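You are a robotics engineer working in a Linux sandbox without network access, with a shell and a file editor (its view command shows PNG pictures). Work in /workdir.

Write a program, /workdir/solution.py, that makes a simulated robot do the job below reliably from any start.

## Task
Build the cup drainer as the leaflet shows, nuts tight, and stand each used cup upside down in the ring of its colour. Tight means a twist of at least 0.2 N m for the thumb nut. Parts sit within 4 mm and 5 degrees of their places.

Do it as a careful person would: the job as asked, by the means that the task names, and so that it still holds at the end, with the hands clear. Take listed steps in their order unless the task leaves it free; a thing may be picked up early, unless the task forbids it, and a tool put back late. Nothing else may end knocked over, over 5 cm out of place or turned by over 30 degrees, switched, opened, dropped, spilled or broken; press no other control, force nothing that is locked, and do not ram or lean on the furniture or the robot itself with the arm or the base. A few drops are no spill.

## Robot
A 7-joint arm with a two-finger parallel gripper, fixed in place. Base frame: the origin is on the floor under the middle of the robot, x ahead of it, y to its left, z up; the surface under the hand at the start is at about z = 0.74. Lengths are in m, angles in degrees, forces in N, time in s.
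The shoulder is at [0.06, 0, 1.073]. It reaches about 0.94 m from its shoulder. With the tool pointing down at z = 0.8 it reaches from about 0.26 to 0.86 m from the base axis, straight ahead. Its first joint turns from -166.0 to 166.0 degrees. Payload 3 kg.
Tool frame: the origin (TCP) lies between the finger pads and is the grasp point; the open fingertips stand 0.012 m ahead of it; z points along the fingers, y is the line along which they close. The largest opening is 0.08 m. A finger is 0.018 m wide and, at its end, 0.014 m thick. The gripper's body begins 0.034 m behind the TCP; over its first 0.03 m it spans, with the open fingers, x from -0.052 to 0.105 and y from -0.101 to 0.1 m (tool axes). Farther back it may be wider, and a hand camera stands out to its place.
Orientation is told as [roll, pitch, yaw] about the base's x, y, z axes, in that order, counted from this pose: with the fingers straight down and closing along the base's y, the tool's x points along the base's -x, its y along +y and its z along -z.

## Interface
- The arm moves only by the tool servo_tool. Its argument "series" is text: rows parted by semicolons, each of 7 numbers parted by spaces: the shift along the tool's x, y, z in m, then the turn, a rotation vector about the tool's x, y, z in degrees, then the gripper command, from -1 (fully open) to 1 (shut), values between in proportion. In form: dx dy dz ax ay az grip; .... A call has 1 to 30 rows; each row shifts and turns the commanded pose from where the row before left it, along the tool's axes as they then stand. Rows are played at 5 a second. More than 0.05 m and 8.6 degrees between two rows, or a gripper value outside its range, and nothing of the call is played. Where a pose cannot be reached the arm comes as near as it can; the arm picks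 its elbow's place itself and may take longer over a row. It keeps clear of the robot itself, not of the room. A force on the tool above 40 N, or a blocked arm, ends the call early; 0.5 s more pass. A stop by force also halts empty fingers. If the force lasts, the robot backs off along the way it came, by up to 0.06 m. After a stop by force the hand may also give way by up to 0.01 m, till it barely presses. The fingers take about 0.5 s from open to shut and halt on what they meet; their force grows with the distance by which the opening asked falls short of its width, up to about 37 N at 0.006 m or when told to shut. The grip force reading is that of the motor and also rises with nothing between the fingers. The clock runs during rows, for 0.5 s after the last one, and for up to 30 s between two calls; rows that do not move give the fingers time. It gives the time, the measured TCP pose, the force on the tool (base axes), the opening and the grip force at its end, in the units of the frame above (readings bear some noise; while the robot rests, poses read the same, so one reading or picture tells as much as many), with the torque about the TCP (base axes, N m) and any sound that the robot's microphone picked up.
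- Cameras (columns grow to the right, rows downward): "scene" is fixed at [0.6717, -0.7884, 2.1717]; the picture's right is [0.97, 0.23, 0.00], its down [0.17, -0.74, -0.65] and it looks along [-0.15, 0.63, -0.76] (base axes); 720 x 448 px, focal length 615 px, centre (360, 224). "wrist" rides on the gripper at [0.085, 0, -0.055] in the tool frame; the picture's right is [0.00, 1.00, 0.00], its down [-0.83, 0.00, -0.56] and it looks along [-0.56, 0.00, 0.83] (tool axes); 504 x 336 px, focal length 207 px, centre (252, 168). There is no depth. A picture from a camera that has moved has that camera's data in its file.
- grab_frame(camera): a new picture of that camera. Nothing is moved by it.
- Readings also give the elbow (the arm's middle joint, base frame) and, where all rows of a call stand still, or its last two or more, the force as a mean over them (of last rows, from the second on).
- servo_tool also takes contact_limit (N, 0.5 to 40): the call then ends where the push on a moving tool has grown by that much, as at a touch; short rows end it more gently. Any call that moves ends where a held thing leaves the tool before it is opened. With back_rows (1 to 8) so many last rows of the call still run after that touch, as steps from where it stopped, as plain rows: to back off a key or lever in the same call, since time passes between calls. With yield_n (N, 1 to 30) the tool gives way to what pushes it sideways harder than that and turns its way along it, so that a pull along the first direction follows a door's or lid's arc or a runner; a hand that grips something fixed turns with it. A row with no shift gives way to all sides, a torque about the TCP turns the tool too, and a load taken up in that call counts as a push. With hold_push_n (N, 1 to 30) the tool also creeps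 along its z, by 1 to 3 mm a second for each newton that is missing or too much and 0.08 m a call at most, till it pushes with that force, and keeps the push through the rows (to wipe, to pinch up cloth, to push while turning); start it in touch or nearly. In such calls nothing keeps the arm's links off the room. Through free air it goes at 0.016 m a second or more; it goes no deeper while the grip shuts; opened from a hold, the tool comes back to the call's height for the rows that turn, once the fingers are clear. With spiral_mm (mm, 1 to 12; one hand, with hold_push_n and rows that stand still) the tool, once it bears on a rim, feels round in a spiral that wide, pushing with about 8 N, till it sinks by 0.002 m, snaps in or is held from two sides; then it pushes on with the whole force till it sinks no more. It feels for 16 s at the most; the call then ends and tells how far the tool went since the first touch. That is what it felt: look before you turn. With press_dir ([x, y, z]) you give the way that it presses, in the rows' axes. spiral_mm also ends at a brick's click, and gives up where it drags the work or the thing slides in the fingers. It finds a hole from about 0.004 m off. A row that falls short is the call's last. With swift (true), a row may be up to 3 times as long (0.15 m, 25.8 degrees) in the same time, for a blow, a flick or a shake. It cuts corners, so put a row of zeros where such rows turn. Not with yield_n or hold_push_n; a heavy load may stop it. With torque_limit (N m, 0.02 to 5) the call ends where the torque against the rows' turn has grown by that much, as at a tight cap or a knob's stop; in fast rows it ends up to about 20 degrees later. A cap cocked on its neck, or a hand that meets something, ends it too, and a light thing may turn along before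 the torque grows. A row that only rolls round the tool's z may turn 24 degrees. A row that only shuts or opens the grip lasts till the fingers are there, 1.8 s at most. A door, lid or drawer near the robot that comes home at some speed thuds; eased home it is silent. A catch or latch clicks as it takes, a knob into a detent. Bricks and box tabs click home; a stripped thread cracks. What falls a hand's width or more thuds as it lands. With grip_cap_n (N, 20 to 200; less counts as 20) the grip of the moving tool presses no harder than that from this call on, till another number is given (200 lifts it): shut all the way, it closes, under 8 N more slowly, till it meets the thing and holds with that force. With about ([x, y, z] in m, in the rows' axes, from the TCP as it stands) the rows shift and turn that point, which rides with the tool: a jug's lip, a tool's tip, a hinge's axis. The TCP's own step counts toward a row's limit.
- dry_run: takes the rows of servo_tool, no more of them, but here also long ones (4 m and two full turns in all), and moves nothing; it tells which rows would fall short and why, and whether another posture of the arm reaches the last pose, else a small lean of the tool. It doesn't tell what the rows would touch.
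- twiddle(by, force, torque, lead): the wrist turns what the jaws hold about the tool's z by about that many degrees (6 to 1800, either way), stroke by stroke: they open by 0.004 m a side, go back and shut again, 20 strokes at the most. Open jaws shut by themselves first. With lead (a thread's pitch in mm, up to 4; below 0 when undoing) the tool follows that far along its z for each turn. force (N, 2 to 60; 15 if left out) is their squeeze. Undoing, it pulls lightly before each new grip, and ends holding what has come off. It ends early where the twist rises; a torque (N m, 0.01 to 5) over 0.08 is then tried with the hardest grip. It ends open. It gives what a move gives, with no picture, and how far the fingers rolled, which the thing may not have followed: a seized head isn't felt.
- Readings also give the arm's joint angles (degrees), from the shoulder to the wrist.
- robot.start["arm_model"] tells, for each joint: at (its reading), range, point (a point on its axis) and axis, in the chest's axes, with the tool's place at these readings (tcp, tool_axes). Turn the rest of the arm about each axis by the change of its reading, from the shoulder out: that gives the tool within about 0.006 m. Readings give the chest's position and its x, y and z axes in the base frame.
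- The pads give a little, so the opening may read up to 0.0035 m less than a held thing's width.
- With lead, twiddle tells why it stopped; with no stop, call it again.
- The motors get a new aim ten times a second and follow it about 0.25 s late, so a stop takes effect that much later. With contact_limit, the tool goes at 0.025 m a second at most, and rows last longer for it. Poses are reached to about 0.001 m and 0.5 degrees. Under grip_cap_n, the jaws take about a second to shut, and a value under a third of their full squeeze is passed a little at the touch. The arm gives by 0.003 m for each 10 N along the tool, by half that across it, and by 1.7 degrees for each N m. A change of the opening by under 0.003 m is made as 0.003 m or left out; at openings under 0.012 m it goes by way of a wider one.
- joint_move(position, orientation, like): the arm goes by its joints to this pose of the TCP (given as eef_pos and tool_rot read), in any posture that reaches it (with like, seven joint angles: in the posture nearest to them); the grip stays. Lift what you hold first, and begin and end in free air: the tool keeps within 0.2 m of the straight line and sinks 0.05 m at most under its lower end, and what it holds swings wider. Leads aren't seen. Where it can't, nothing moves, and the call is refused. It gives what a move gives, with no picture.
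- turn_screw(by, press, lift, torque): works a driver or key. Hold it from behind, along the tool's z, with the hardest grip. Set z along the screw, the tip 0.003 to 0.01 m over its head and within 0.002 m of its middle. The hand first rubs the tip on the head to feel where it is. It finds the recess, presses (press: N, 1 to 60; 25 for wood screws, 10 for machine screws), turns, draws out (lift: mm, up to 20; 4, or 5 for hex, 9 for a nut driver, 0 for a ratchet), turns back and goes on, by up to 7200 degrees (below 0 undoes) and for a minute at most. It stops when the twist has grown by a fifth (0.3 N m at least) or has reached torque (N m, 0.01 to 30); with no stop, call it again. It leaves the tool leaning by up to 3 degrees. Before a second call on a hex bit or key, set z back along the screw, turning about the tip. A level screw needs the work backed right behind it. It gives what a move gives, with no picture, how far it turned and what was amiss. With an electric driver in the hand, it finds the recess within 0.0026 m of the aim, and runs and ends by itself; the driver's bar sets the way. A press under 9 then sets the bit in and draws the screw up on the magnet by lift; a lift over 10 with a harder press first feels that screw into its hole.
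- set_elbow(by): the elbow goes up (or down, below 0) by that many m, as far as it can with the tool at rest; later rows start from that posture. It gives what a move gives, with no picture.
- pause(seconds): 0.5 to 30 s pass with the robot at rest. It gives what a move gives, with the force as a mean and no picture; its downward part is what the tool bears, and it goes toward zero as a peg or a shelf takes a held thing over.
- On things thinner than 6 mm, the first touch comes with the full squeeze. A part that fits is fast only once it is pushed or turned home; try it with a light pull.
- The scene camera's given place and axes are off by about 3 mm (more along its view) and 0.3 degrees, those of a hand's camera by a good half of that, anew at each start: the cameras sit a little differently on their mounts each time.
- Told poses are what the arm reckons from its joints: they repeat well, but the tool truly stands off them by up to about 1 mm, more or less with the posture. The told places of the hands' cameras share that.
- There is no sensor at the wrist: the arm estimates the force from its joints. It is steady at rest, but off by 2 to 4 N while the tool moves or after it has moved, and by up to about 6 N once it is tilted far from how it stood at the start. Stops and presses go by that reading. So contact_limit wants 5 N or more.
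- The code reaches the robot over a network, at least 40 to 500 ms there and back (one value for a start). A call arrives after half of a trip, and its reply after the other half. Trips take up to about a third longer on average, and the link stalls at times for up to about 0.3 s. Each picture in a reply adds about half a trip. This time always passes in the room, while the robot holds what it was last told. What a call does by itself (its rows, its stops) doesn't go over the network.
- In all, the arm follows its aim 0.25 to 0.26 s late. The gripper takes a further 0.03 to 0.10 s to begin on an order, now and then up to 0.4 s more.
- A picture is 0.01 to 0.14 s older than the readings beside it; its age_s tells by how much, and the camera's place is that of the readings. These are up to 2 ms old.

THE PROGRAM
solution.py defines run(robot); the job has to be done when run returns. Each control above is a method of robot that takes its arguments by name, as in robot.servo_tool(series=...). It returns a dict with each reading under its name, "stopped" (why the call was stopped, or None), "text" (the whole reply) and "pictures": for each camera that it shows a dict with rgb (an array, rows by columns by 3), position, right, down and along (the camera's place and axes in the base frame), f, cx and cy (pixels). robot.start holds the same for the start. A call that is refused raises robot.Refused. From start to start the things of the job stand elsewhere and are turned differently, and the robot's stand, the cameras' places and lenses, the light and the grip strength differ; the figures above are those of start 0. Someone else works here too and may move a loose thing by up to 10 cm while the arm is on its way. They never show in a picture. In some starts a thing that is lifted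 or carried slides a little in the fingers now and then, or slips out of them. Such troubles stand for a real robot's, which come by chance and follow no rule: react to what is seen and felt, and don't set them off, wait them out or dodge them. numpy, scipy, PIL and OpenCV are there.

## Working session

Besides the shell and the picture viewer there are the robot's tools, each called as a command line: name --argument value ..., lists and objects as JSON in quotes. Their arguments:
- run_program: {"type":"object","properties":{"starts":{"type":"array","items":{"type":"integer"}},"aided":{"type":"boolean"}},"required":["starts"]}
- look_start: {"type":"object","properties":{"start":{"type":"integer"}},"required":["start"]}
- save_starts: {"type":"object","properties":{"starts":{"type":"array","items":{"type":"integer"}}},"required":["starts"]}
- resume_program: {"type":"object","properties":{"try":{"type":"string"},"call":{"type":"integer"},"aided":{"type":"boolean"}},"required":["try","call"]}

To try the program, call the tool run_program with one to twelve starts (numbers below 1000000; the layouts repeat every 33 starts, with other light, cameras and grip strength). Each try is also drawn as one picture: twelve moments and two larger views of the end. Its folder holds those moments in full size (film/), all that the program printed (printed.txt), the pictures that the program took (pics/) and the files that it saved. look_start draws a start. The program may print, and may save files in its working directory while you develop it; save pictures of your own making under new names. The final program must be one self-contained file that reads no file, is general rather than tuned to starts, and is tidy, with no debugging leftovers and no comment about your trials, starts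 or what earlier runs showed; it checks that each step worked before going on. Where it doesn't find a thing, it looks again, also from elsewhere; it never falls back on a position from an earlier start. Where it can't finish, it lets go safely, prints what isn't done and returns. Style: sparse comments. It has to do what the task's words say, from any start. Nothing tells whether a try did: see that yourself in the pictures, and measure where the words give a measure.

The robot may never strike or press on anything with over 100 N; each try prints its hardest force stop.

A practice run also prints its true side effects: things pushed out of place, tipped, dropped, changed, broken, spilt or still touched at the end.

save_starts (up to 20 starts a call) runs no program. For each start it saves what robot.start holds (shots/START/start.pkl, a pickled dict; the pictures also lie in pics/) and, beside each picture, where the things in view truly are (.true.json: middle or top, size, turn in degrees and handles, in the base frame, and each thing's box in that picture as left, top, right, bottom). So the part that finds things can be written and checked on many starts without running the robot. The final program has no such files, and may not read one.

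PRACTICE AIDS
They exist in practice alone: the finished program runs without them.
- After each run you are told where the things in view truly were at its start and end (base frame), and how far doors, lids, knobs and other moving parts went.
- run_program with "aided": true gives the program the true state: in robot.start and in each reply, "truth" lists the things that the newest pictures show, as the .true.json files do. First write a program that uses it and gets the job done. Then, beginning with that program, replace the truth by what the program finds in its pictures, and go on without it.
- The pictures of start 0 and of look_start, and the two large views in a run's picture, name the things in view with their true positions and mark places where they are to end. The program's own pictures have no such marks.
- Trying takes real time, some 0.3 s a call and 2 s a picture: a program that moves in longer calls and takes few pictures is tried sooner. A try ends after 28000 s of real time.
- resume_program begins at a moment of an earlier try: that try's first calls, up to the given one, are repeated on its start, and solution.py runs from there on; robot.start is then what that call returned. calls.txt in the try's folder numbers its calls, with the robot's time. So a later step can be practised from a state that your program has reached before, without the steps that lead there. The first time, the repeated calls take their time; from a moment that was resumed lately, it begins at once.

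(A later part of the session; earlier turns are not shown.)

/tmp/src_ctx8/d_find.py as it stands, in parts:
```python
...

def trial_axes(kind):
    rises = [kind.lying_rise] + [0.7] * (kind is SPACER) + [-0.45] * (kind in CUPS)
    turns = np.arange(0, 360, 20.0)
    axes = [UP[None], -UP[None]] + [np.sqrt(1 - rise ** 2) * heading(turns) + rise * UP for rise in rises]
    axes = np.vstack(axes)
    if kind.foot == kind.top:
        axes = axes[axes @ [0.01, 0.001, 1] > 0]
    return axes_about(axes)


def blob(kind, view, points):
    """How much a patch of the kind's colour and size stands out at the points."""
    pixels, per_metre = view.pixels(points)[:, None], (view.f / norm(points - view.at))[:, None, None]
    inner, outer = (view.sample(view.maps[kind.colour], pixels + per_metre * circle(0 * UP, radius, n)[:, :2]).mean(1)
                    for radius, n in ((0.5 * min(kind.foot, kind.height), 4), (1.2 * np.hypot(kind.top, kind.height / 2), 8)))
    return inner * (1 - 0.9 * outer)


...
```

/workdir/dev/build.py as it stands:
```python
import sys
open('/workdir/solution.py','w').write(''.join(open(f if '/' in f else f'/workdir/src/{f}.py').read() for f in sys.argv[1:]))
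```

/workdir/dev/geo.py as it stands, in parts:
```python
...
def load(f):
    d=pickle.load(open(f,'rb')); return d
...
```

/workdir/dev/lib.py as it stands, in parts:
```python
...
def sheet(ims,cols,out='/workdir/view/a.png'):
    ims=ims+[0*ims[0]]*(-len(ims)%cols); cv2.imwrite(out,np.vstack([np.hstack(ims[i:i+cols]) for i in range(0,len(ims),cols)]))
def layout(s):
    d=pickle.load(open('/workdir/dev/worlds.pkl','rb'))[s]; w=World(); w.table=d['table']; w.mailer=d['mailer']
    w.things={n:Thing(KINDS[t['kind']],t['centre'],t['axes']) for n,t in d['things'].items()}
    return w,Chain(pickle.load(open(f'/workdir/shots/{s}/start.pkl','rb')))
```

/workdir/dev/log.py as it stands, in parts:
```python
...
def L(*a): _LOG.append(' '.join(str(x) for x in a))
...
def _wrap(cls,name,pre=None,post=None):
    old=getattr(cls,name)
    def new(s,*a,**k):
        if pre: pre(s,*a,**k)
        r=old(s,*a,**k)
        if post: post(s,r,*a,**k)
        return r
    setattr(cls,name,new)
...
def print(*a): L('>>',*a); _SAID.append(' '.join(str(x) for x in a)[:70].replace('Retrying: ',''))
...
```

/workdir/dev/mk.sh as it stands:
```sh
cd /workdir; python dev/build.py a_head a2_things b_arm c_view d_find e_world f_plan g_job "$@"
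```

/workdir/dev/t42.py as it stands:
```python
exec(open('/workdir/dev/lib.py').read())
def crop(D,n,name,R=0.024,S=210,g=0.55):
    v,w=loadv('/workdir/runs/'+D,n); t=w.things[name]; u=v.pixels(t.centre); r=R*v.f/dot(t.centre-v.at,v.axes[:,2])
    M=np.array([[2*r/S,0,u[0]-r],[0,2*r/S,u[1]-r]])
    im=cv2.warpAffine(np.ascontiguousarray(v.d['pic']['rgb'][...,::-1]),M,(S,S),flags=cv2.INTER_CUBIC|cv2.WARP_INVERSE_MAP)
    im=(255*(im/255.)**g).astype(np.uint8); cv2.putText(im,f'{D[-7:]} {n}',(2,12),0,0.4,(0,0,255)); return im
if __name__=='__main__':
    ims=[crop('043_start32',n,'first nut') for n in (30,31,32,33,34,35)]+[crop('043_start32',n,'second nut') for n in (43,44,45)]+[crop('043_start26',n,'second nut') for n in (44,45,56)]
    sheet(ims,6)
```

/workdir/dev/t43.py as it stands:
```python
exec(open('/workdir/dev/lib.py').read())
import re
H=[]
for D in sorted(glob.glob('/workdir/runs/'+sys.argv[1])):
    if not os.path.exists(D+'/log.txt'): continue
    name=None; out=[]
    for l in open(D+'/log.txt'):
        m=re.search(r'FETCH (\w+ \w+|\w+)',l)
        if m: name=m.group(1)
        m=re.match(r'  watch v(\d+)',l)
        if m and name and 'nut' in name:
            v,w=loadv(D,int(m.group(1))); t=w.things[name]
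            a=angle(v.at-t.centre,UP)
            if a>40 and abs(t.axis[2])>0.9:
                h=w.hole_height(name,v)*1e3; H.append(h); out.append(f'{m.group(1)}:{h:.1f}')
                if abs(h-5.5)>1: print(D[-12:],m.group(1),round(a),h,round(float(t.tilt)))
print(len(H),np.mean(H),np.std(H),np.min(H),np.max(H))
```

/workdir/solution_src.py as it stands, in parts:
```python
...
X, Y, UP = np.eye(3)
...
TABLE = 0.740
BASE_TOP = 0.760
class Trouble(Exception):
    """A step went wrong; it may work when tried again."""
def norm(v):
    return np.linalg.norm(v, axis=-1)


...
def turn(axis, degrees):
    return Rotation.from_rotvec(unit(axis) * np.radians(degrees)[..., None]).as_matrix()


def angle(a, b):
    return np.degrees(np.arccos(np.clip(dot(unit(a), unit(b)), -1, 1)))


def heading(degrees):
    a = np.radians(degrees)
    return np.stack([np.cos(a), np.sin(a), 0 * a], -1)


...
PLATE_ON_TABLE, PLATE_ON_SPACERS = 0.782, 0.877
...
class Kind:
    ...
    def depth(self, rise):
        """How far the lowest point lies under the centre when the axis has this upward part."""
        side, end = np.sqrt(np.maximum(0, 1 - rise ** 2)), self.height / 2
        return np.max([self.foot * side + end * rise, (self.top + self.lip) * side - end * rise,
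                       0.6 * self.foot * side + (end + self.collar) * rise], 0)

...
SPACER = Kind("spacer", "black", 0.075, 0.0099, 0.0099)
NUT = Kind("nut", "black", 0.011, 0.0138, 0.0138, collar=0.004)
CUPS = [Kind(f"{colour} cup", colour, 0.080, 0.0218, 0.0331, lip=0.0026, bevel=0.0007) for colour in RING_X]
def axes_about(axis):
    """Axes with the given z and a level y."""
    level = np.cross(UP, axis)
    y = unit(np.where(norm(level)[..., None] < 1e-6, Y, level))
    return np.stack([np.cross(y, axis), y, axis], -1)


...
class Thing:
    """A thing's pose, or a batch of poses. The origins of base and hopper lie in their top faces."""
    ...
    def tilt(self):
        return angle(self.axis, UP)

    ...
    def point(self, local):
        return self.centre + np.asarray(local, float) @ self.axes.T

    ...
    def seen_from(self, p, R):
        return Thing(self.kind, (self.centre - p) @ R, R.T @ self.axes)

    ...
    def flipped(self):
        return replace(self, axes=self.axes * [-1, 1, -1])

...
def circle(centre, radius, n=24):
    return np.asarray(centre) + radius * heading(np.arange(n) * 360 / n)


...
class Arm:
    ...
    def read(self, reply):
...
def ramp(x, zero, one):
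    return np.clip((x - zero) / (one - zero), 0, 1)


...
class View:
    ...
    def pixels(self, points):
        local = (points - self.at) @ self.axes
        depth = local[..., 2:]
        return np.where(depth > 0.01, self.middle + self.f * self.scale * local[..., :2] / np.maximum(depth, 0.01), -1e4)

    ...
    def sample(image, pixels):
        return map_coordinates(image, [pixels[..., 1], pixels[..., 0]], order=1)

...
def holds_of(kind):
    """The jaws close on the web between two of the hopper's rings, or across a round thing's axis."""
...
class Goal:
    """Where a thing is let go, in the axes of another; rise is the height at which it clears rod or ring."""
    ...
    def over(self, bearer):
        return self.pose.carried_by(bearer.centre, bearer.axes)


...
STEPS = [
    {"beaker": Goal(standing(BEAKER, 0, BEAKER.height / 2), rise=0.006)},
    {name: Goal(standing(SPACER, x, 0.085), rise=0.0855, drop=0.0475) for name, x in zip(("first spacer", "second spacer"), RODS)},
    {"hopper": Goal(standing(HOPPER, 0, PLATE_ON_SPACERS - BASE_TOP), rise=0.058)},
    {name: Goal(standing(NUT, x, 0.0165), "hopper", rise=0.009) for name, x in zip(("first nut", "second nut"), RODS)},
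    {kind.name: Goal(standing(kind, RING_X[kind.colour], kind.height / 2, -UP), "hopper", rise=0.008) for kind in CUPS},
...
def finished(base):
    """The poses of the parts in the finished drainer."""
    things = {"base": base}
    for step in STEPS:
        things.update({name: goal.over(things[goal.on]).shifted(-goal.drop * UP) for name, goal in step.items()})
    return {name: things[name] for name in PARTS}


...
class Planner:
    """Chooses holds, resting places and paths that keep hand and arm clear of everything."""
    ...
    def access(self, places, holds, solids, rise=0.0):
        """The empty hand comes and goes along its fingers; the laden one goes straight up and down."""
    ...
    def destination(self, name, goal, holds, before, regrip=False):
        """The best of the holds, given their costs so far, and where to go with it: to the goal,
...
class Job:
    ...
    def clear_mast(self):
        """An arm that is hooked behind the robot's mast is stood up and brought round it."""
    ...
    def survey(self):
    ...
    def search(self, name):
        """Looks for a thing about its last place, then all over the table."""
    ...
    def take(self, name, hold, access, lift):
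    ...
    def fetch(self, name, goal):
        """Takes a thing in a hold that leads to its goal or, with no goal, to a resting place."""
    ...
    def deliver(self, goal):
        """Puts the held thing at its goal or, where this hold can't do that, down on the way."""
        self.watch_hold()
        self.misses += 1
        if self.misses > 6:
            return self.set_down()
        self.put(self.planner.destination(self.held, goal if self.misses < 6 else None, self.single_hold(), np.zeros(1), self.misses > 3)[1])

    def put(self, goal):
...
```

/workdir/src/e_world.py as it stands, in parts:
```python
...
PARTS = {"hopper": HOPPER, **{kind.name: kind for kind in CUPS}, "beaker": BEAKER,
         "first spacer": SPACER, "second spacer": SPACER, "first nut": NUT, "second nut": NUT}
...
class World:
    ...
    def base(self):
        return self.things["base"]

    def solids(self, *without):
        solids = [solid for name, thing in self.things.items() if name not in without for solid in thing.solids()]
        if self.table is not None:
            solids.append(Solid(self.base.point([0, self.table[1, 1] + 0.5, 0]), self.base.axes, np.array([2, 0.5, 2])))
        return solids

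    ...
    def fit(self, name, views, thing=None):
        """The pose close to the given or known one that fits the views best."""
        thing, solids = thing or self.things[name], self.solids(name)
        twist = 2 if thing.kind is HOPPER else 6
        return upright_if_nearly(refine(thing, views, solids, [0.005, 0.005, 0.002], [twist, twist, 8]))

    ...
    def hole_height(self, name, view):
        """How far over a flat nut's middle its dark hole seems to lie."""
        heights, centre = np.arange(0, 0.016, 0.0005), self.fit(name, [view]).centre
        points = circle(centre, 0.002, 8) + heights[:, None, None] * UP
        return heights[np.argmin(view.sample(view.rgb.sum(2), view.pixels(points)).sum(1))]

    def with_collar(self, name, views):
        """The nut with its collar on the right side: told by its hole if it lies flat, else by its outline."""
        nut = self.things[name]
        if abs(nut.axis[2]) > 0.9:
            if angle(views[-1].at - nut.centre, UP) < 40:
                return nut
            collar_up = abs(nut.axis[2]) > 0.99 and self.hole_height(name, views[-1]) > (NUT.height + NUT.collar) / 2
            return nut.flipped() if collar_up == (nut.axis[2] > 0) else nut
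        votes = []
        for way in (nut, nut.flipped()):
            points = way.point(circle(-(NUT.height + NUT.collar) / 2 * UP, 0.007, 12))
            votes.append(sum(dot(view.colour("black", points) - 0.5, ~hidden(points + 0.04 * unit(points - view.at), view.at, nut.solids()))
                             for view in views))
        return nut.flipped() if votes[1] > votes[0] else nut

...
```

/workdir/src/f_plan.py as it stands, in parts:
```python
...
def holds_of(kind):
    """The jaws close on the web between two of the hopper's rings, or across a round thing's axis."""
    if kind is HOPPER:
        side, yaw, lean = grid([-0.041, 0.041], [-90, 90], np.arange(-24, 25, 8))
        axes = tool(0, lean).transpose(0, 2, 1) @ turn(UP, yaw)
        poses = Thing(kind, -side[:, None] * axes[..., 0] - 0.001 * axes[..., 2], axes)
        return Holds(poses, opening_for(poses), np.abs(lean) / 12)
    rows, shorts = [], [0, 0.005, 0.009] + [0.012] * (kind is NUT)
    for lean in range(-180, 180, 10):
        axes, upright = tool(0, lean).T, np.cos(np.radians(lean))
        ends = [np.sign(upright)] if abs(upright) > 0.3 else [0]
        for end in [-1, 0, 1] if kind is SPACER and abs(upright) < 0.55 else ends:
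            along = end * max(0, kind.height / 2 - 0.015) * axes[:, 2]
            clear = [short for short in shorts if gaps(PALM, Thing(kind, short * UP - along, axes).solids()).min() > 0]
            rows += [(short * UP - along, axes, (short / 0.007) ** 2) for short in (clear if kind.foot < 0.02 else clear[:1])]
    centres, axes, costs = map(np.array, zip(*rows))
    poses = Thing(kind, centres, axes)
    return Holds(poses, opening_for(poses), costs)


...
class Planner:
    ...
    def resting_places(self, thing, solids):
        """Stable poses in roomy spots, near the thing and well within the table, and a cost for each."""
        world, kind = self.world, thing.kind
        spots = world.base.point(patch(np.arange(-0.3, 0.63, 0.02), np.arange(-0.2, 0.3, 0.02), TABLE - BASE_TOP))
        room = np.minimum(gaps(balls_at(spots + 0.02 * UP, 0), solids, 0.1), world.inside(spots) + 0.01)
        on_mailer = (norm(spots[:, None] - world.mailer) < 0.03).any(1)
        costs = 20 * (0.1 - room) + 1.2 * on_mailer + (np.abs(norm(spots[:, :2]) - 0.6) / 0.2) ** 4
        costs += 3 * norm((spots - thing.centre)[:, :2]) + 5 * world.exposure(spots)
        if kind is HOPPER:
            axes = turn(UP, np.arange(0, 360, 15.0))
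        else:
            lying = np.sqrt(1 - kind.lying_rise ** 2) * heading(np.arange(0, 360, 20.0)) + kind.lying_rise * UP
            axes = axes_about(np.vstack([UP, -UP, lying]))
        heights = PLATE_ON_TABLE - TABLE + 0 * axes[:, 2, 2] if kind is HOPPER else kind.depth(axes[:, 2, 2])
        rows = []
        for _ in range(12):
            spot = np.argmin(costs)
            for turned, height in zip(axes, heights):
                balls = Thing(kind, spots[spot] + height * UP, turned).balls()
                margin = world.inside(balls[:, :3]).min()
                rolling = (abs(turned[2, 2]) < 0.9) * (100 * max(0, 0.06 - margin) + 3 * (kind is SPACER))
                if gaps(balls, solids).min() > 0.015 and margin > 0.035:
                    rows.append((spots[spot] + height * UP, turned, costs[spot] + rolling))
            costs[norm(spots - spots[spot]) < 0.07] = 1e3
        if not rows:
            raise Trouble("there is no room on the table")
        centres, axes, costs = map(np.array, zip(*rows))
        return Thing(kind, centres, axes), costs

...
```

```bash
cd /workdir; python - <<'E'
p='src/e_world.py'; s=open(p).read()
old=s[s.index("        heights, centre = np.arange(0, 0.016"):s.index("    def with_collar")]
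new='''        heights, centre = np.arange(0.001, 0.014, 0.0004), self.fit(name, [view]).centre
        shade = view.sample(view.rgb.sum(2), view.pixels(circle(centre, 0.0012, 8) + heights[:, None, None] * UP)).mean(1)
        return np.average(heights, weights=ramp(shade, (shade.min() + np.percentile(shade, 75)) / 2 + 1e-6, shade.min()))

'''
s=s.replace(old,new)
s=s.replace("            if angle(views[-1].at - nut.centre, UP) < 40:","            if not 40 < angle(views[-1].at - nut.centre, UP) < 70:")
open(p,'w').write(s)
E
sed -i 's/if a>40 and/if 70>a>40 and/' dev/t43.py; python dev/t43.py '0[34][1-5]_*'
cat > dev/x20.py <<'E'


def _flip_test(job):
    job.clear_mast(); job.survey(); w=job.world
    for name in ('first nut','second nut'):
        spot=np.array([0.22,-0.13,0])
        for axis in (-UP,UP):
            goal=Goal(Thing(NUT,spot+(TABLE-BASE_TOP+NUT.depth(axis[2]))*UP,axes_about(axis)))
            for k in range(16):
                t=w.things.get(name)
                if t is not None and not job.held and norm(t.centre-goal.over(w.base).centre)<0.015 and angle(t.axis,axis)<10: break
                try:
                    if job.held: job.deliver(goal)
                    elif t is None: job.search(name)
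                    else: job.fetch(name,goal)
                except Trouble as e: print('Retrying:',e)
            print(name,'tilt',w.things[name].tilt.round(),k)
            if axis[2]<0:
                w.things[name]=w.things[name].flipped(); job.search(name)
                if w.things[name].axis[2]<0: w.things[name]=w.things[name].flipped()
                spot=np.array([0.2,-0.1,0])
        break
Job.build=_flip_test
_wrap(World,'hole_height',post=lambda s,r,n,v: L('  hole',round(r*1e3,1)))
E
sh dev/mk.sh dev/log.py dev/x20.py
```

```text
s/035_start4 39 56 6.664424572653862 0
s/035_start8 30 62 8.327685674999598 10
/041_start11 33 55 6.598059943394466 0
/041_start12 59 53 6.618354749018472 0
/041_start18 33 61 7.271088083393592 8
/041_start18 39 55 6.746414583548198 0
/042_start20 47 52 6.682772947569045 8
/042_start23 39 54 6.736416819228602 0
/043_start25 38 54 6.531901848715033 0
/043_start28 33 55 6.51067353826017 0
77 5.482925302933393 0.6622181090091334 4.663439744534767 8.327685674999598
```

run_program --starts '[32,0]' --aided true

```text
start 32: the program ran to its end; ended at 105 s after 59 calls; force stops 0; side effects: none; picture: runs/044_start32/film.png
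truly, at the start (base frame, m): catch beaker middle [0.522, 0.302, 0.775], turned -77.0 degrees; drain hopper middle [0.367, 0.474, 0.765], turned -40.0 degrees; spacer tube middle [0.615, 0.289, 0.777], turned -82.0 degrees; spacer tube middle [0.558, 0.631, 0.777], turned -159.0 degrees; used orange cup middle [0.257, 0.753, 0.78], turned -148.0 degrees; used teal cup middle [0.394, 0.79, 0.78], turned -67.0 degrees; used green cup middle [0.176, 0.643, 0.78], turned 152.0 degrees; thumb nut middle [0.699, 0.404, 0.747], turned 100.0 degrees; thumb nut middle [0.493, 0.671, 0.747], turned -137.0 degrees
truly, at the end (base frame, m): catch beaker middle [0.522, 0.302, 0.775], turned -77.0 degrees; drain hopper middle [0.367, 0.474, 0.765], turned -40.0 degrees; spacer tube middle [0.615, 0.289, 0.777], turned -82.0 degrees; spacer tube middle [0.558, 0.631, 0.777], turned -159.0 degrees; used orange cup middle [0.257, 0.753, 0.78], turned -148.0 degrees; used teal cup middle [0.394, 0.79, 0.78], turned -67.0 degrees; used green cup middle [0.176, 0.643, 0.78], turned 152.0 degrees; thumb nut middle [0.699, 0.404, 0.747], turned 100.0 degrees; thumb nut middle [0.516, 0.361, 0.747], turned 158.0 degrees; peg board middle [0.629, 0.438, 0.753], turned -45.0 degrees; red mailer left lid wing middle [0.9, 0.304, 0.741], turned to 0.0 degrees (shut 90.0, open 0.0)
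truly, parts that move: red mailer left inner wall turns from 90 (shut) to 0 (open) degrees: 0 at the start, 0 to 0 on the way, 0 at the end; red mailer left wall top turns from 90 (shut) to 0 (open) degrees: 0 at the start, 0 to 0 on the way, 0 at the end; red mailer left front ear turns from 90 (shut) to 0 (open) degrees: -0 at the start, -0 to -0 on the way, -0 at the end; red mailer left outer wall turns from 90 (shut) to 0 (open) degrees: -0 at the start, -0 to -0 on the way, -0 at the end; red mailer left back ear turns from 90 (shut) to 0 (open) degrees: 0 at the start, 0 to 0 on the way, 0 at the end; red mailer front wall turns from 90 (shut) to 0 (open) degrees: 0 at the start, 0 to 0 on the way, 0 at the end; red mailer left lid wing turns from 90 (shut) to 0 (open) degrees: 0 at the start, 0 to 0 on the way, 0 at the end
there is no way to put the first nut down x16 | first nut tilt 0.0 15 x1 | first nut tilt 0.0 2 x1 | Not done: beaker, first spacer, second spacer, hopper, first nut, seco x1

start 0: the program ran to its end; ended at 94 s after 57 calls; force stops 0; side effects: none; picture: runs/044_start0/film.png
truly, at the start (base frame, m): catch beaker middle [0.53, 0.139, 0.775], turned 65.0 degrees; drain hopper middle [0.381, 0.291, 0.765], turned -44.0 degrees; spacer tube middle [0.544, 0.026, 0.777], turned 55.0 degrees; spacer tube middle [0.71, 0.38, 0.777], turned 96.0 degrees; used orange cup middle [0.503, 0.571, 0.78], turned -19.0 degrees; used teal cup middle [0.315, 0.561, 0.78], turned -12.0 degrees; used green cup middle [0.229, 0.473, 0.78], turned -65.0 degrees; thumb nut middle [0.789, 0.294, 0.747], turned 24.0 degrees; thumb nut middle [0.69, 0.188, 0.747], turned -1.0 degrees
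truly, at the end (base frame, m): catch beaker middle [0.53, 0.139, 0.775], turned 65.0 degrees; drain hopper middle [0.381, 0.291, 0.765], turned -44.0 degrees; spacer tube middle [0.544, 0.026, 0.777], turned 55.0 degrees; spacer tube middle [0.71, 0.38, 0.777], turned 96.0 degrees; used orange cup middle [0.503, 0.571, 0.78], turned -19.0 degrees; used teal cup middle [0.315, 0.561, 0.78], turned -12.0 degrees; used green cup middle [0.229, 0.473, 0.78], turned -65.0 degrees; thumb nut middle [0.551, 0.184, 0.747], turned 148.0 degrees; thumb nut middle [0.69, 0.188, 0.747], turned -1.0 degrees; peg board middle [0.665, 0.262, 0.753], turned -45.0 degrees; red mailer left inner wall middle [0.615, 0.075, 0.741], turned to 0.0 degrees (shut 90.0, open 0.0); red mailer left wall top middle [0.639, 0.054, 0.741], turned to 0.0 degrees (shut 90.0, open 0.0); red mailer left back ear middle [0.726, 0.091, 0.741], turned to 0.0 degrees (shut 90.0, open 0.0); red mailer left outer wall middle [0.664, 0.032, 0.741], turned to -0.0 degrees (shut 90.0, open 0.0); red mailer left lid wing middle [0.791, 0.148, 0.741], turned to 0.0 degrees (shut 90.0, open 0.0); red mailer left front ear middle [0.614, -0.037, 0.741], turned to -0.0 degrees (shut 90.0, open 0.0)
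truly, parts that move: red mailer left inner wall turns from 90 (shut) to 0 (open) degrees: 0 at the start, 0 to 0 on the way, 0 at the end; red mailer left wall top turns from 90 (shut) to 0 (open) degrees: 0 at the start, 0 to 0 on the way, 0 at the end; red mailer left back ear turns from 90 (shut) to 0 (open) degrees: 0 at the start, 0 to 0 on the way, 0 at the end; red mailer left outer wall turns from 90 (shut) to 0 (open) degrees: -0 at the start, -0 to -0 on the way, -0 at the end; red mailer left lid wing turns from 90 (shut) to 0 (open) degrees: 0 at the start, 0 to 0 on the way, 0 at the end; red mailer left front ear turns from 90 (shut) to 0 (open) degrees: -0 at the start, -0 to -0 on the way, -0 at the end; red mailer back wall turns from 90 (shut) to 0 (open) degrees: -0 at the start, -0 to -0 on the way, -0 at the end; red mailer tuck flap turns from 90 (shut) to 0 (open) degrees: -0 at the start, -0 to -0 on the way, -0 at the end
there is no way to put the first nut down x16 | first nut tilt 0.0 15 x1 | first nut tilt 0.0 2 x1 | Not done: beaker, first spacer, second spacer, hopper, first nut, seco x1
```

```bash
cd /workdir; cat > dev/t44.py <<'E'
exec(open('/workdir/dev/lib.py').read())
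w,ch=layout(0); pl=Planner(ch,w); H=holds_of(NUT)
lean=np.degrees(np.arctan2(-H.poses.axis[:,0],-H.poses.axis[:,2])).round(); short=(H.poses.centre[:,2]*1e3).round()
sol=w.solids(*PARTS)
for nm,ax in (('down',UP),('up',-UP),('edge',heading(45.)),('edge',heading(135.))):
    t=Thing(NUT,w.base.point([0.15,-0.12,-0.02+NUT.depth(ax[2])]),axes_about(ax))
    a=pl.access(t[None],H,sol)[0]; ok=a.cost<99
    print(nm,{s:sorted(lean[ok&(short==s)].astype(int).tolist()) for s in (0,5,9,12)})
g=STEPS[3]['first nut']; F=finished(w.base); a=pl.access(g.over(F['hopper'])[None],H,sol+F['hopper'].solids(),g.rise)[0]; ok=a.cost<99
print('rod',{s:sorted(lean[ok&(short==s)].astype(int).tolist()) for s in (0,5,9,12)})
E
python dev/t44.py
```

```text
down {0: [], 5: [0], 9: [-40, -30, -20, -10, 0, 10, 20], 12: [-50, -40, -30, -20, -10, 0, 10, 20, 30]}
up {0: [], 5: [], 9: [-180], 12: [-180, -170, -160, 150, 160, 170]}
edge {0: [], 5: [-110, -100, 70, 80, 90, 100, 110], 9: [-120, -110, -100, -90, 70, 80, 90, 100, 110, 120], 12: [-120, -110, -100, -90, 70, 80, 90, 100, 110, 120]}
edge {0: [], 5: [-140, -130, -120, -110, -100, -90, -80, -70, -60, 40, 50, 60, 70, 80, 90, 100, 110, 120], 9: [-140, -130, -120, -110, -100, -90, -80, -70, -60, 40, 50, 60, 70, 80, 90, 100, 110, 120], 12: [-140, -130, -120, -110, -100, -90, -80, -70, -60, 40, 50, 60, 70, 80, 90, 100, 110, 120]}
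rod {0: [-70, -60, -50, -40, -30, -20, -10, 0, 10, 20, 30, 40, 50, 60, 70], 5: [-70, -60, -50, -40, -30, -20, -10, 0, 10, 20, 30, 40, 50, 60, 70], 9: [-70, -60, -50, -40, -30, -20, -10, 0, 10, 20, 30, 40, 50, 60, 70], 12: [-70, -60, -50, -40, -30, -20, -10, 0, 10, 20, 30, 40, 50, 60, 70]}
```

```bash
cd /workdir; python - <<'E'
p='src/e_world.py'; s=open(p).read()
old=s[s.index("        heights, centre = np.arange(0.001"):s.index("        return np.average(heights")]
new='''        heights, nut = np.arange(0.001, 0.014, 0.0004), self.fit(name, [view])
        points = nut.point(circle(0 * UP, 0.0012, 8) + np.sign(nut.axis[2]) * heights[:, None, None] * UP)
        shade = view.sample(view.rgb.sum(2), view.pixels(points)).mean(1)
'''
s=s.replace(old,new)
s=s.replace("collar_up = abs(nut.axis[2]) > 0.99 and self.hole_height(name, views[-1]) > (NUT.height + NUT.collar) / 2","collar_up = self.hole_height(name, views[-1]) > NUT.height / 2 + 0.6 * NUT.collar")
open(p,'w').write(s)
p='src/f_plan.py'; s=open(p).read()
s=s.replace("    for lean in range(-180, 180, 10):","    for lean in [*range(-180, 180, 10)] + [-155] * (kind is NUT):")
old=s[s.index("            lying = np.sqrt(1 - kind.lying_rise"):s.index("        heights = PLATE_ON_TABLE - TABLE")]
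new='''            # A nut that lay collar up can only be brought nearly on edge, and settles by itself.
            axes = stances([kind.lying_rise] + [-0.26] * (kind is NUT))
'''
s=s.replace(old,new); open(p,'w').write(s)
p='src/d_find.py'; s=open(p).read()
old=s[s.index("def trial_axes"):s.index("def blob")]
new='''def stances(rises):
    """Axes that stand upright, upside down, or lie all round with each of these upward parts."""
    lying = [np.sqrt(1 - rise ** 2) * heading(np.arange(0, 360, 20.0)) + rise * UP for rise in rises]
    return axes_about(np.vstack([UP, -UP, *lying]))


def trial_axes(kind):
    axes = stances([kind.lying_rise] + [0.7] * (kind is SPACER) + [-0.45] * (kind in CUPS))
    return axes[axes[..., 2] @ [0.01, 0.001, 1] > 0] if kind.foot == kind.top else axes


'''
s=s.replace(old,new); open(p,'w').write(s)
E
python dev/t43.py '0[34][1-5]_*'; sh dev/mk.sh dev/log.py dev/x20.py
```

```text
s/035_start4 39 56 6.664319995305534 0
s/035_start8 30 62 8.327977653539156 10
/041_start11 33 55 6.598061440891004 0
/041_start12 59 53 6.618355880223589 0
/041_start18 33 61 7.271053706937699 8
/041_start18 39 55 6.746447347060644 0
/042_start20 47 52 6.682775704891332 8
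/042_start23 39 54 6.736416254050322 0
/043_start25 38 54 6.531901751720528 0
78 5.474500093518626 0.6493135645182411 4.66344041996835 8.327977653539156
```

run_program --starts '[0]' --aided true

```text
start 0: the program ran to its end; ended at 90 s after 55 calls; force stops 0; side effects: none; picture: runs/045_start0/film.png
truly, at the start (base frame, m): catch beaker middle [0.53, 0.139, 0.775], turned 65.0 degrees; drain hopper middle [0.381, 0.291, 0.765], turned -44.0 degrees; spacer tube middle [0.544, 0.026, 0.777], turned 55.0 degrees; spacer tube middle [0.71, 0.38, 0.777], turned 96.0 degrees; used orange cup middle [0.503, 0.571, 0.78], turned -19.0 degrees; used teal cup middle [0.315, 0.561, 0.78], turned -12.0 degrees; used green cup middle [0.229, 0.473, 0.78], turned -65.0 degrees; thumb nut middle [0.789, 0.294, 0.747], turned 24.0 degrees; thumb nut middle [0.69, 0.188, 0.747], turned -1.0 degrees
truly, at the end (base frame, m): catch beaker middle [0.53, 0.139, 0.775], turned 65.0 degrees; drain hopper middle [0.381, 0.291, 0.765], turned -44.0 degrees; spacer tube middle [0.544, 0.026, 0.777], turned 55.0 degrees; spacer tube middle [0.71, 0.38, 0.777], turned 96.0 degrees; used orange cup middle [0.503, 0.571, 0.78], turned -19.0 degrees; used teal cup middle [0.315, 0.561, 0.78], turned -12.0 degrees; used green cup middle [0.229, 0.473, 0.78], turned -65.0 degrees; thumb nut middle [0.551, 0.184, 0.747], turned -61.0 degrees; thumb nut middle [0.69, 0.188, 0.747], turned -1.0 degrees; peg board middle [0.665, 0.262, 0.753], turned -45.0 degrees; red mailer left inner wall middle [0.615, 0.075, 0.741], turned to 0.0 degrees (shut 90.0, open 0.0); red mailer left wall top middle [0.639, 0.054, 0.741], turned to 0.0 degrees (shut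 90.0, open 0.0); red mailer left back ear middle [0.726, 0.091, 0.741], turned to 0.0 degrees (shut 90.0, open 0.0); red mailer left outer wall middle [0.664, 0.032, 0.741], turned to -0.0 degrees (shut 90.0, open 0.0); red mailer left lid wing middle [0.791, 0.148, 0.741], turned to 0.0 degrees (shut 90.0, open 0.0); red mailer left front ear middle [0.614, -0.037, 0.741], turned to -0.0 degrees (shut 90.0, open 0.0)
truly, parts that move: red mailer left inner wall turns from 90 (shut) to 0 (open) degrees: 0 at the start, 0 to 0 on the way, 0 at the end; red mailer left wall top turns from 90 (shut) to 0 (open) degrees: 0 at the start, 0 to 0 on the way, 0 at the end; red mailer left back ear turns from 90 (shut) to 0 (open) degrees: 0 at the start, 0 to 0 on the way, 0 at the end; red mailer left outer wall turns from 90 (shut) to 0 (open) degrees: -0 at the start, -0 to -0 on the way, -0 at the end; red mailer left lid wing turns from 90 (shut) to 0 (open) degrees: 0 at the start, 0 to 0 on the way, 0 at the end; red mailer left front ear turns from 90 (shut) to 0 (open) degrees: -0 at the start, -0 to -0 on the way, -0 at the end; red mailer back wall turns from 90 (shut) to 0 (open) degrees: -0 at the start, -0 to -0 on the way, -0 at the end; red mailer tuck flap turns from 90 (shut) to 0 (open) degrees: -0 at the start, -0 to -0 on the way, -0 at the end
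there is no way to put the first nut down x16 | first nut tilt 0.0 15 x1 | first nut tilt 0.0 2 x1 | Not done: beaker, first spacer, second spacer, hopper, first nut, seco x1
```

```bash
cd /workdir; cat >> dev/x20.py <<'E'
_st=stances
def stances(r): return _st(r+[0.26] if r[-1]==-0.26 else r)
E
cat > dev/t45.py <<'E'
exec(open('/workdir/dev/lib.py').read())
exec(open('/workdir/dev/t42.py').read().split("if __name__")[0].split('\n',1)[1])
sheet([crop('035_start8',30,'first nut'),crop('035_start8',30,'second nut'),crop('041_start18',33,'first nut'),crop('041_start18',33,'second nut')],4)
for s in (0,9,26):
    w,ch=layout(s); pl=Planner(ch,w); H=holds_of(NUT); F=finished(w.base)
    for n in PARTS:
        if n in ('hopper','beaker') or 'spacer' in n: w.things[n]=F[n]
    lean=np.degrees(np.arctan2(-H.poses.axis[:,0],-H.poses.axis[:,2])).round(); short=(H.poses.centre[:,2]*1e3).round()
    t=w.things['first nut']=Thing(NUT,w.base.point([0.15,-0.12,-0.02+0.0055]),axes_about(-UP))
    a=pl.access(t[None],H,w.solids('first nut'))[0]; t0=time.time()
    try:
        h,g=pl.destination('first nut',STEPS[3]['first nut'],H,a.cost+H.costs); print(s,lean[h],short[h],g.pose.centre,g.pose.tilt,time.time()-t0)
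    except Trouble as e: print(s,e,lean[a.cost<99])
E
python dev/t45.py; grep -n -B3 -A3 "watch v30" runs/035_start8/log.txt | cut -c1-150
```

```text
0 -155.0 12.0 [ 0.28   -0.14   -0.0052] 105.0692425276466 7.039291858673096
9 -155.0 12.0 [ 0.34   -0.08   -0.0052] 105.05947891119204 8.693520545959473
26 -155.0 12.0 [ 0.16   -0.14   -0.0052] 105.08660747248285 7.2206711769104
50-[c127 v28 t188 cpu51] FETCH first nut BLOCKER
51-[c127 v28 t188 cpu55] take [0. 0. 9.] lean-0.0 side0.0 yaw-140 tilt7 roll-4 cost0.4 q [  58   37   -1  115   -2   35 -160]
52-  watch v29 0.75/1.0 a0.78 (0.1 -0.5 -0.6) 10/0 
53:  watch v30 0.16/1.0 a0.70 (0.1 0.0 -0.7) 
54-  hold v31 0.39/0.6 a0.44 [ 0.5 -0.   9. ] lean9.3 side2.7 w 0.0269 42.4 (-0.4 0.4 -1.5) 0/2
55-[c140 v31 t204 cpu58] put base [ 0.62   0.04  -0.011] tilt0
56-  hold v32 0.57/0.6 a0.77 [0.5 0.  9. ] lean9.3 side2.7 w 0.0269 41.7 (-0.6 0.7 -1.2) 0/1
```

View /workdir/view/a.png

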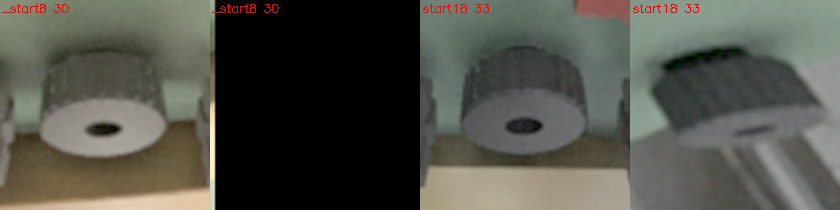

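```bash
cd /workdir; sh dev/mk.sh dev/log.py dev/x20.py; python - <<'E'
import json,glob
for s in range(33):
    T=json.load(open(f'/workdir/shots/{s}/pics/000_scene.true.json')); T=T if isinstance(T,list) else T['things']
    x=[(t['name'][:9],t['tilt'],t['centre'][2]) for t in T if t.get('tilt') and 'mailer' not in t['name'] and 'leaf' not in t['name']]
    if x: print(s,x,end='; ')
E
```

```text
4 [('spacer tu', 90, 0.77)]; 14 [('spacer tu', 81, 0.765)]; 15 [('thumb nut', 90, 0.754)]; 16 [('thumb nut', 19, 0.75)]; 22 [('spacer tu', 86, 0.752)]; 26 [('spacer tu', 47, 0.773)]; 28 [('thumb nut', 13, 0.749)]; 
```

run_program --starts '[0]' --aided true

```text
start 0: the program ran to its end; ended at 90 s after 55 calls; force stops 0; side effects: none; picture: runs/046_start0/film.png
truly, at the start (base frame, m): catch beaker middle [0.53, 0.139, 0.775], turned 65.0 degrees; drain hopper middle [0.381, 0.291, 0.765], turned -44.0 degrees; spacer tube middle [0.544, 0.026, 0.777], turned 55.0 degrees; spacer tube middle [0.71, 0.38, 0.777], turned 96.0 degrees; used orange cup middle [0.503, 0.571, 0.78], turned -19.0 degrees; used teal cup middle [0.315, 0.561, 0.78], turned -12.0 degrees; used green cup middle [0.229, 0.473, 0.78], turned -65.0 degrees; thumb nut middle [0.789, 0.294, 0.747], turned 24.0 degrees; thumb nut middle [0.69, 0.188, 0.747], turned -1.0 degrees
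truly, at the end (base frame, m): catch beaker middle [0.53, 0.139, 0.775], turned 65.0 degrees; drain hopper middle [0.381, 0.291, 0.765], turned -44.0 degrees; spacer tube middle [0.544, 0.026, 0.777], turned 55.0 degrees; spacer tube middle [0.71, 0.38, 0.777], turned 96.0 degrees; used orange cup middle [0.503, 0.571, 0.78], turned -19.0 degrees; used teal cup middle [0.315, 0.561, 0.78], turned -12.0 degrees; used green cup middle [0.229, 0.473, 0.78], turned -65.0 degrees; thumb nut middle [0.551, 0.184, 0.747], turned -61.0 degrees; thumb nut middle [0.69, 0.188, 0.747], turned -1.0 degrees; peg board middle [0.665, 0.262, 0.753], turned -45.0 degrees; red mailer left inner wall middle [0.615, 0.075, 0.741], turned to 0.0 degrees (shut 90.0, open 0.0); red mailer left wall top middle [0.639, 0.054, 0.741], turned to 0.0 degrees (shut 90.0, open 0.0); red mailer left back ear middle [0.726, 0.091, 0.741], turned to 0.0 degrees (shut 90.0, open 0.0); red mailer left outer wall middle [0.664, 0.032, 0.741], turned to -0.0 degrees (shut 90.0, open 0.0); red mailer left lid wing middle [0.791, 0.148, 0.741], turned to 0.0 degrees (shut 90.0, open 0.0); red mailer left front ear middle [0.614, -0.037, 0.741], turned to -0.0 degrees (shut 90.0, open 0.0)
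truly, parts that move: red mailer left inner wall turns from 90 (shut) to 0 (open) degrees: 0 at the start, 0 to 0 on the way, 0 at the end; red mailer left wall top turns from 90 (shut) to 0 (open) degrees: 0 at the start, 0 to 0 on the way, 0 at the end; red mailer left back ear turns from 90 (shut) to 0 (open) degrees: 0 at the start, 0 to 0 on the way, 0 at the end; red mailer left outer wall turns from 90 (shut) to 0 (open) degrees: -0 at the start, -0 to -0 on the way, -0 at the end; red mailer left lid wing turns from 90 (shut) to 0 (open) degrees: 0 at the start, 0 to 0 on the way, 0 at the end; red mailer left front ear turns from 90 (shut) to 0 (open) degrees: -0 at the start, -0 to -0 on the way, -0 at the end; red mailer back wall turns from 90 (shut) to 0 (open) degrees: -0 at the start, -0 to -0 on the way, -0 at the end; red mailer tuck flap turns from 90 (shut) to 0 (open) degrees: -0 at the start, -0 to -0 on the way, -0 at the end
there is no way to put the first nut down x16 | first nut tilt 0.0 15 x1 | first nut tilt 0.0 2 x1 | Not done: beaker, first spacer, second spacer, hopper, first nut, seco x1
```

```bash
cd /workdir; cat > dev/x20.py <<'E'


_build=Job.build
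def _flip_test(job):
    job.clear_mast(); job.survey(); w=job.world; name='first nut'
    for tilt in (75.,165.):
        for k in range(8):
            t=w.things.get(name)
            if t is not None and not job.held and t.tilt>tilt-10: break
            try:
                if job.held: job.put(goal)
                elif t is None: job.search(name)
                else:
                    axes=np.array([axes_about(turn(heading(a),tilt)@UP) for a in np.arange(0,360,30.)])
                    P=Thing(NUT,np.tile(w.base.point([0.28,-0.13,TABLE-BASE_TOP+NUT.depth(np.cos(np.radians(tilt)))]),(12,1)),axes); H=holds_of(NUT)
                    A=job.planner.access(t[None],H,w.solids(name))[0]; C=job.planner.access(P,H,w.solids(name)).cost+A.cost+H.costs
                    i,h=np.unravel_index(np.argmin(C),C.shape); L('cost',C.min())
                    goal=Goal(P[i].seen_from(w.base.centre,w.base.axes)); job.take(name,H.poses[h],A[h],0.03)
            except Trouble as e: print('Retrying:',e)
        print(name,'tilt',w.things[name].tilt.round(),k)
    if w.things[name].axis[2]<0: w.things[name]=w.things[name].flipped()
    job.survey=job.clear_mast=lambda:None
    do=job.do_step
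    def step(s):
        if s is STEPS[4]: raise Trouble('enough')
        return do(s)
    job.do_step=step
    _build(job)
Job.build=_flip_test
_wrap(World,'hole_height',post=lambda s,r,n,v: L('  hole',round(r*1e3,1)))
E
sh dev/mk.sh dev/log.py dev/x20.py
```

```text
(no output)
```

run_program --starts '[0]' --aided true

```text
start 0: the program ran to its end; ended at 12459 s after 2108 calls; force stops 2, the hardest at 40 N; side effects: none; picture: runs/047_start0/film.png
truly, at the start (base frame, m): catch beaker middle [0.53, 0.139, 0.775], turned 65.0 degrees; drain hopper middle [0.381, 0.291, 0.765], turned -44.0 degrees; spacer tube middle [0.544, 0.026, 0.777], turned 55.0 degrees; spacer tube middle [0.71, 0.38, 0.777], turned 96.0 degrees; used orange cup middle [0.503, 0.571, 0.78], turned -19.0 degrees; used teal cup middle [0.315, 0.561, 0.78], turned -12.0 degrees; used green cup middle [0.229, 0.473, 0.78], turned -65.0 degrees; thumb nut middle [0.789, 0.294, 0.747], turned 24.0 degrees; thumb nut middle [0.69, 0.188, 0.747], turned -1.0 degrees
truly, at the end (base frame, m): catch beaker middle [0.481, 0.396, 0.795], turned 11.0 degrees; drain hopper middle [0.48, 0.397, 0.86], turned -45.0 degrees; spacer tube middle [0.582, 0.295, 0.797], turned 71.0 degrees; spacer tube middle [0.38, 0.497, 0.797], turned 56.0 degrees; used orange cup middle [0.503, 0.571, 0.78], turned -19.0 degrees; used teal cup middle [0.315, 0.561, 0.78], turned -12.0 degrees; used green cup middle [0.229, 0.473, 0.78], turned -65.0 degrees; thumb nut middle [0.38, 0.497, 0.884], turned -134.0 degrees; thumb nut middle [0.581, 0.296, 0.884], turned -14.0 degrees; peg board middle [0.665, 0.262, 0.753], turned -45.0 degrees; drainer leaflet middle [0.683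, 0.642, 0.873], turned -50.0 degrees
truly, parts that move: red mailer left inner wall turns from 90 (shut) to 0 (open) degrees: 0 at the start, 0 to 0 on the way, 0 at the end; red mailer left wall top turns from 90 (shut) to 0 (open) degrees: 0 at the start, 0 to 0 on the way, 0 at the end; red mailer left back ear turns from 90 (shut) to 0 (open) degrees: 0 at the start, 0 to 0 on the way, 0 at the end; red mailer left outer wall turns from 90 (shut) to 0 (open) degrees: -0 at the start, -0 to -0 on the way, -0 at the end; red mailer left lid wing turns from 90 (shut) to 0 (open) degrees: 0 at the start, 0 to 0 on the way, 0 at the end; red mailer left front ear turns from 90 (shut) to 0 (open) degrees: -0 at the start, -0 to -0 on the way, -0 at the end; red mailer back wall turns from 90 (shut) to 0 (open) degrees: -0 at the start, -0 to -0 on the way, -0 at the end; red mailer tuck flap turns from 90 (shut) to 0 (open) degrees: -0 at the start, -0 to -0 on the way, -0 at the end
first nut tilt 94.0 2 x1 | there is no free path x8 | first nut tilt 94.0 7 x1 | the first nut has not come tight x32 | Not done: first nut, orange cup, teal cup, green cup x1
```

```bash
cd /workdir; sed -n '10,34p' runs/047_start0/log.txt | cut -c1-150; grep -n "first nut" runs/047_start0/log.txt | sed -n '4,16p' | cut -c1-120
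```

```text
cost 5.997974077647971
[c17 v5 t20 cpu23] take [ 0.  0. 12.] lean30.0 side0.0 yaw100 tilt30 roll0 cost1.4 q [  12   70    8   55   28   56 -102]
  hole 5.4
  watch v6 0.88/1.0 a0.89 (-0.5 -0.2 0.6) 
  watch v7 0.57/1.0 a0.73 (-0.6 -0.2 0.9) 
[c28 v7 t54 cpu23] put base [ 0.28  -0.13  -0.005] tilt75
  hold v8 0.36/0.6 a0.51 [-0.6  0.  11.6] lean29.8 side-0.0 w 0.0272 37.0 (0.0 0.1 0.1) 75/75
  lower True [ 0.1 -0.3  0.4] yaw0 tilt-45 roll-0
[c41 v9 t68 cpu24] SEARCH first nut
 find first nut True 0.80/3.0 a0.81 (-0.7 0.2 -1.2) 94/90
  left v12 0.67/1.0 a0.75 off [ 2.8  2.1 -2.2] (-0.7 0.2 -1.2) 94/90
>> first nut tilt 94.0 2
cost inf
[c52 v12 t80 cpu25] take [0. 0. 0.] lean-180.0 side0.0 yaw2 tilt86 roll-0 costinf q [0 0 0 0 0 0 0]
>> Retrying: there is no free path
cost inf
[c53 v12 t82 cpu25] take [0. 0. 0.] lean-180.0 side0.0 yaw2 tilt86 roll-0 costinf q [0 0 0 0 0 0 0]
>> Retrying: there is no free path
cost inf
[c54 v12 t84 cpu25] take [0. 0. 0.] lean-180.0 side0.0 yaw2 tilt86 roll-0 costinf q [0 0 0 0 0 0 0]
>> Retrying: there is no free path
cost inf
[c55 v12 t84 cpu26] take [0. 0. 0.] lean-180.0 side0.0 yaw2 tilt86 roll-0 costinf q [0 0 0 0 0 0 0]
>> Retrying: there is no free path
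cost inf
21:>> first nut tilt 94.0 2
46:>> first nut tilt 94.0 7
93:[c185 v38 t241 cpu49] FETCH first nut 
101:[c210 v43 t286 cpu66] SEARCH first nut
102: find first nut True 0.86/3.0 a0.87 (-2.6 3.2 0.2) 90/90
104:[c222 v46 t300 cpu69] FETCH first nut 
113:[c252 v51 t355 cpu87] SEARCH first nut
114: find first nut True 0.95/3.0 a0.91 (-0.3 -0.2 -0.3) 0/180
116:[c266 v54 t374 cpu89] tighten first nut
124:[c306 v55 t733 cpu89] SEARCH first nut
125: find first nut True 0.96/3.0 a0.93 (-0.4 0.1 -2.3) 0/180
126:>> Retrying: the first nut has not come tight
127:[c318 v58 t748 cpu91] tighten first nut
```

```bash
cd /workdir; sed -n '93,126p' runs/047_start0/log.txt | cut -c1-150; grep -n -B3 -A3 "passed its limit" runs/047_start0/log.txt | cut -c1-130 | head -16; ls -l --time-style=full-iso runs/046_start0/log.txt runs/047_start0/v001.pkl runs/047_start0/v054.pkl runs/047_start0/v058.pkl runs/047_start0/v062.pkl runs/047_start0/log.txt | cut -c30-
```

```text
[c185 v38 t241 cpu49] FETCH first nut 
[c185 v38 t241 cpu57] take [0. 0. 5.] lean-90.0 side0.0 yaw2 tilt-4 roll-0 cost0.2 q [ 11  33   0 124   1  28   8]
  watch v39 0.74/1.0 a0.79 (3.4 0.4 -1.2) 86/90 
  watch v40 0.54/1.0 a0.52 (3.2 0.4 0.2) 85/90 
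  hold v41 0.48/0.6 a0.75 [-0.6  0.3  2.9] lean-89.7 side-0.1 w 0.0269 36.9 (3.9 1.1 0.0) 86/90
[c198 v41 t265 cpu66] put base [ 0.34  -0.04  -0.006] tilt90
  hold v42 0.80/0.6 a0.68 [-0.6  0.3  2.9] lean-89.7 side-0.1 w 0.0269 36.3 (-2.1 4.4 0.7) 90/86
  lower True [0.2 0.3 0.9] yaw120 tilt0 roll0
[c210 v43 t286 cpu66] SEARCH first nut
 find first nut True 0.86/3.0 a0.87 (-2.6 3.2 0.2) 90/90
  left v46 0.86/1.0 a0.86 off [-4.1 -1.   0.4] (-2.6 3.2 0.2) 90/90
[c222 v46 t300 cpu69] FETCH first nut 
[c222 v46 t300 cpu77] take [0. 0. 5.] lean40.0 side0.0 yaw-61 tilt-50 roll-0 cost2.5 q [-6 59  7 78 37 76 40]
  watch v47 0.73/1.0 a0.80 (-2.3 3.1 0.1) 91/90 
  watch v48 0.71/1.0 a0.76 (-2.3 3.0 0.8) 90/90 
  hold v49 0.67/0.5 a0.55 [-0.  -0.   4.7] lean39.5 side0.0 w 0.0274 37.1 (-1.6 3.6 0.1) 90/90
[c236 v49 t326 cpu86] put hopper [-0.142  0.     0.016] tilt0
  hold v50 0.58/0.5 a0.63 [-0.  -0.   4.7] lean39.5 side0.0 w 0.0274 37.3 (-0.3 0.1 -3.9) 0/180
  sighted hopper [ 0.5  0.3 -0.2] -0.02
  lower True [ 0.7  0.1 -4.7] yaw-85 tilt40 roll-0
[c252 v51 t355 cpu87] SEARCH first nut
 find first nut True 0.95/3.0 a0.91 (-0.3 -0.2 -0.3) 0/180
  left v54 0.94/1.0 a0.84 off [-0.3 -0.6 -8. ] (-0.3 -0.2 -0.3) 0/180
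[c266 v54 t374 cpu89] tighten first nut
  twiddle 720.0 5 [0.3805, 0.4961, 0.9012] [0.0, 0.3, -44.8] [0.18, 0.03, 0.24]
  twiddle 720.0 5 [0.3807, 0.4961, 0.9011] [-0.4, 0.9, -45.9] [0.22, 0.18, 0.21]
  twiddle 720.0 5 [0.3807, 0.4956, 0.901] [-0.3, 0.6, -44.7] [0.31, 0.01, 0.1]
  twiddle 720.0 5 [0.3788, 0.497, 0.9006] [-0.1, -0.7, -45.5] [0.2, 0.16, 0.25]
  twiddle 720.0 5 [0.3804, 0.4957, 0.9012] [-0.2, 0.2, -45.1] [0.33, -0.11, 0.08]
  twiddle 720.0 5 [0.3796, 0.4963, 0.9006] [0.6, 0.3, -44.9] [0.28, 0.02, 0.16]
  twiddle 720.0 5 [0.3799, 0.4966, 0.9003] [-0.7, -0.3, -45.2] [0.15, 0.23, 0.12]
[c306 v55 t733 cpu89] SEARCH first nut
 find first nut True 0.96/3.0 a0.93 (-0.4 0.1 -2.3) 0/180
>> Retrying: the first nut has not come tight
250-[c854 v102 t4279 cpu114] tighten first nut
251-  twiddle 720.0 5 [0.3799, 0.496, 0.9011] [0.3, 0.4, -45.3] [0.2, 0.02, 0.38]
252-  twiddle 720.0 5 [0.3797, 0.4974, 0.9014] [-0.5, -0.1, -45.3] [0.08, 0.12, 0.53]
253:  STOP twiddle the force on the tool passed its limit at 40 N (the readings are from after the stop); the commanded pose is no
254-  twiddle 570.0 4 [0.3798, 0.4966, 0.9012] [-0.4, 0.6, 105.1] [0.1, 0.16, 0.33]
255-  TEXT twiddle stops so far: 1, the hardest at 40 N
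256-  TEXT servo_tool stops so far: 1, the hardest at 40 N
--
452-  TEXT servo_tool stops so far: 1, the hardest at 40 N
453-  TEXT servo_tool stops so far: 1, the hardest at 40 N
454-  TEXT servo_tool stops so far: 1, the hardest at 40 N
455:  STOP twiddle the force on the tool passed its limit at 40 N (the readings are from after the stop); the commanded pose is no
456-  twiddle 210.0 2 [0.38, 0.4966, 0.9006] [-0.4, 0.2, 104.8] [0.11, -0.14, 0.53]
457-  TEXT twiddle stops so far: 2, the hardest at 40 N
458-  TEXT servo_tool stops so far: 2, the hardest at 40 N
86 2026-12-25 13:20:20.284404558 +0000 runs/046_start0/log.txt
98 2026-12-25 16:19:28.130038650 +0000 runs/047_start0/log.txt
38 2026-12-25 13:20:57.705373232 +0000 runs/047_start0/v001.pkl
84 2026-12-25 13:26:44.954502914 +0000 runs/047_start0/v054.pkl
32 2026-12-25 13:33:41.409690067 +0000 runs/047_start0/v058.pkl
71 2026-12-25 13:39:00.324625033 +0000 runs/047_start0/v062.pkl
```

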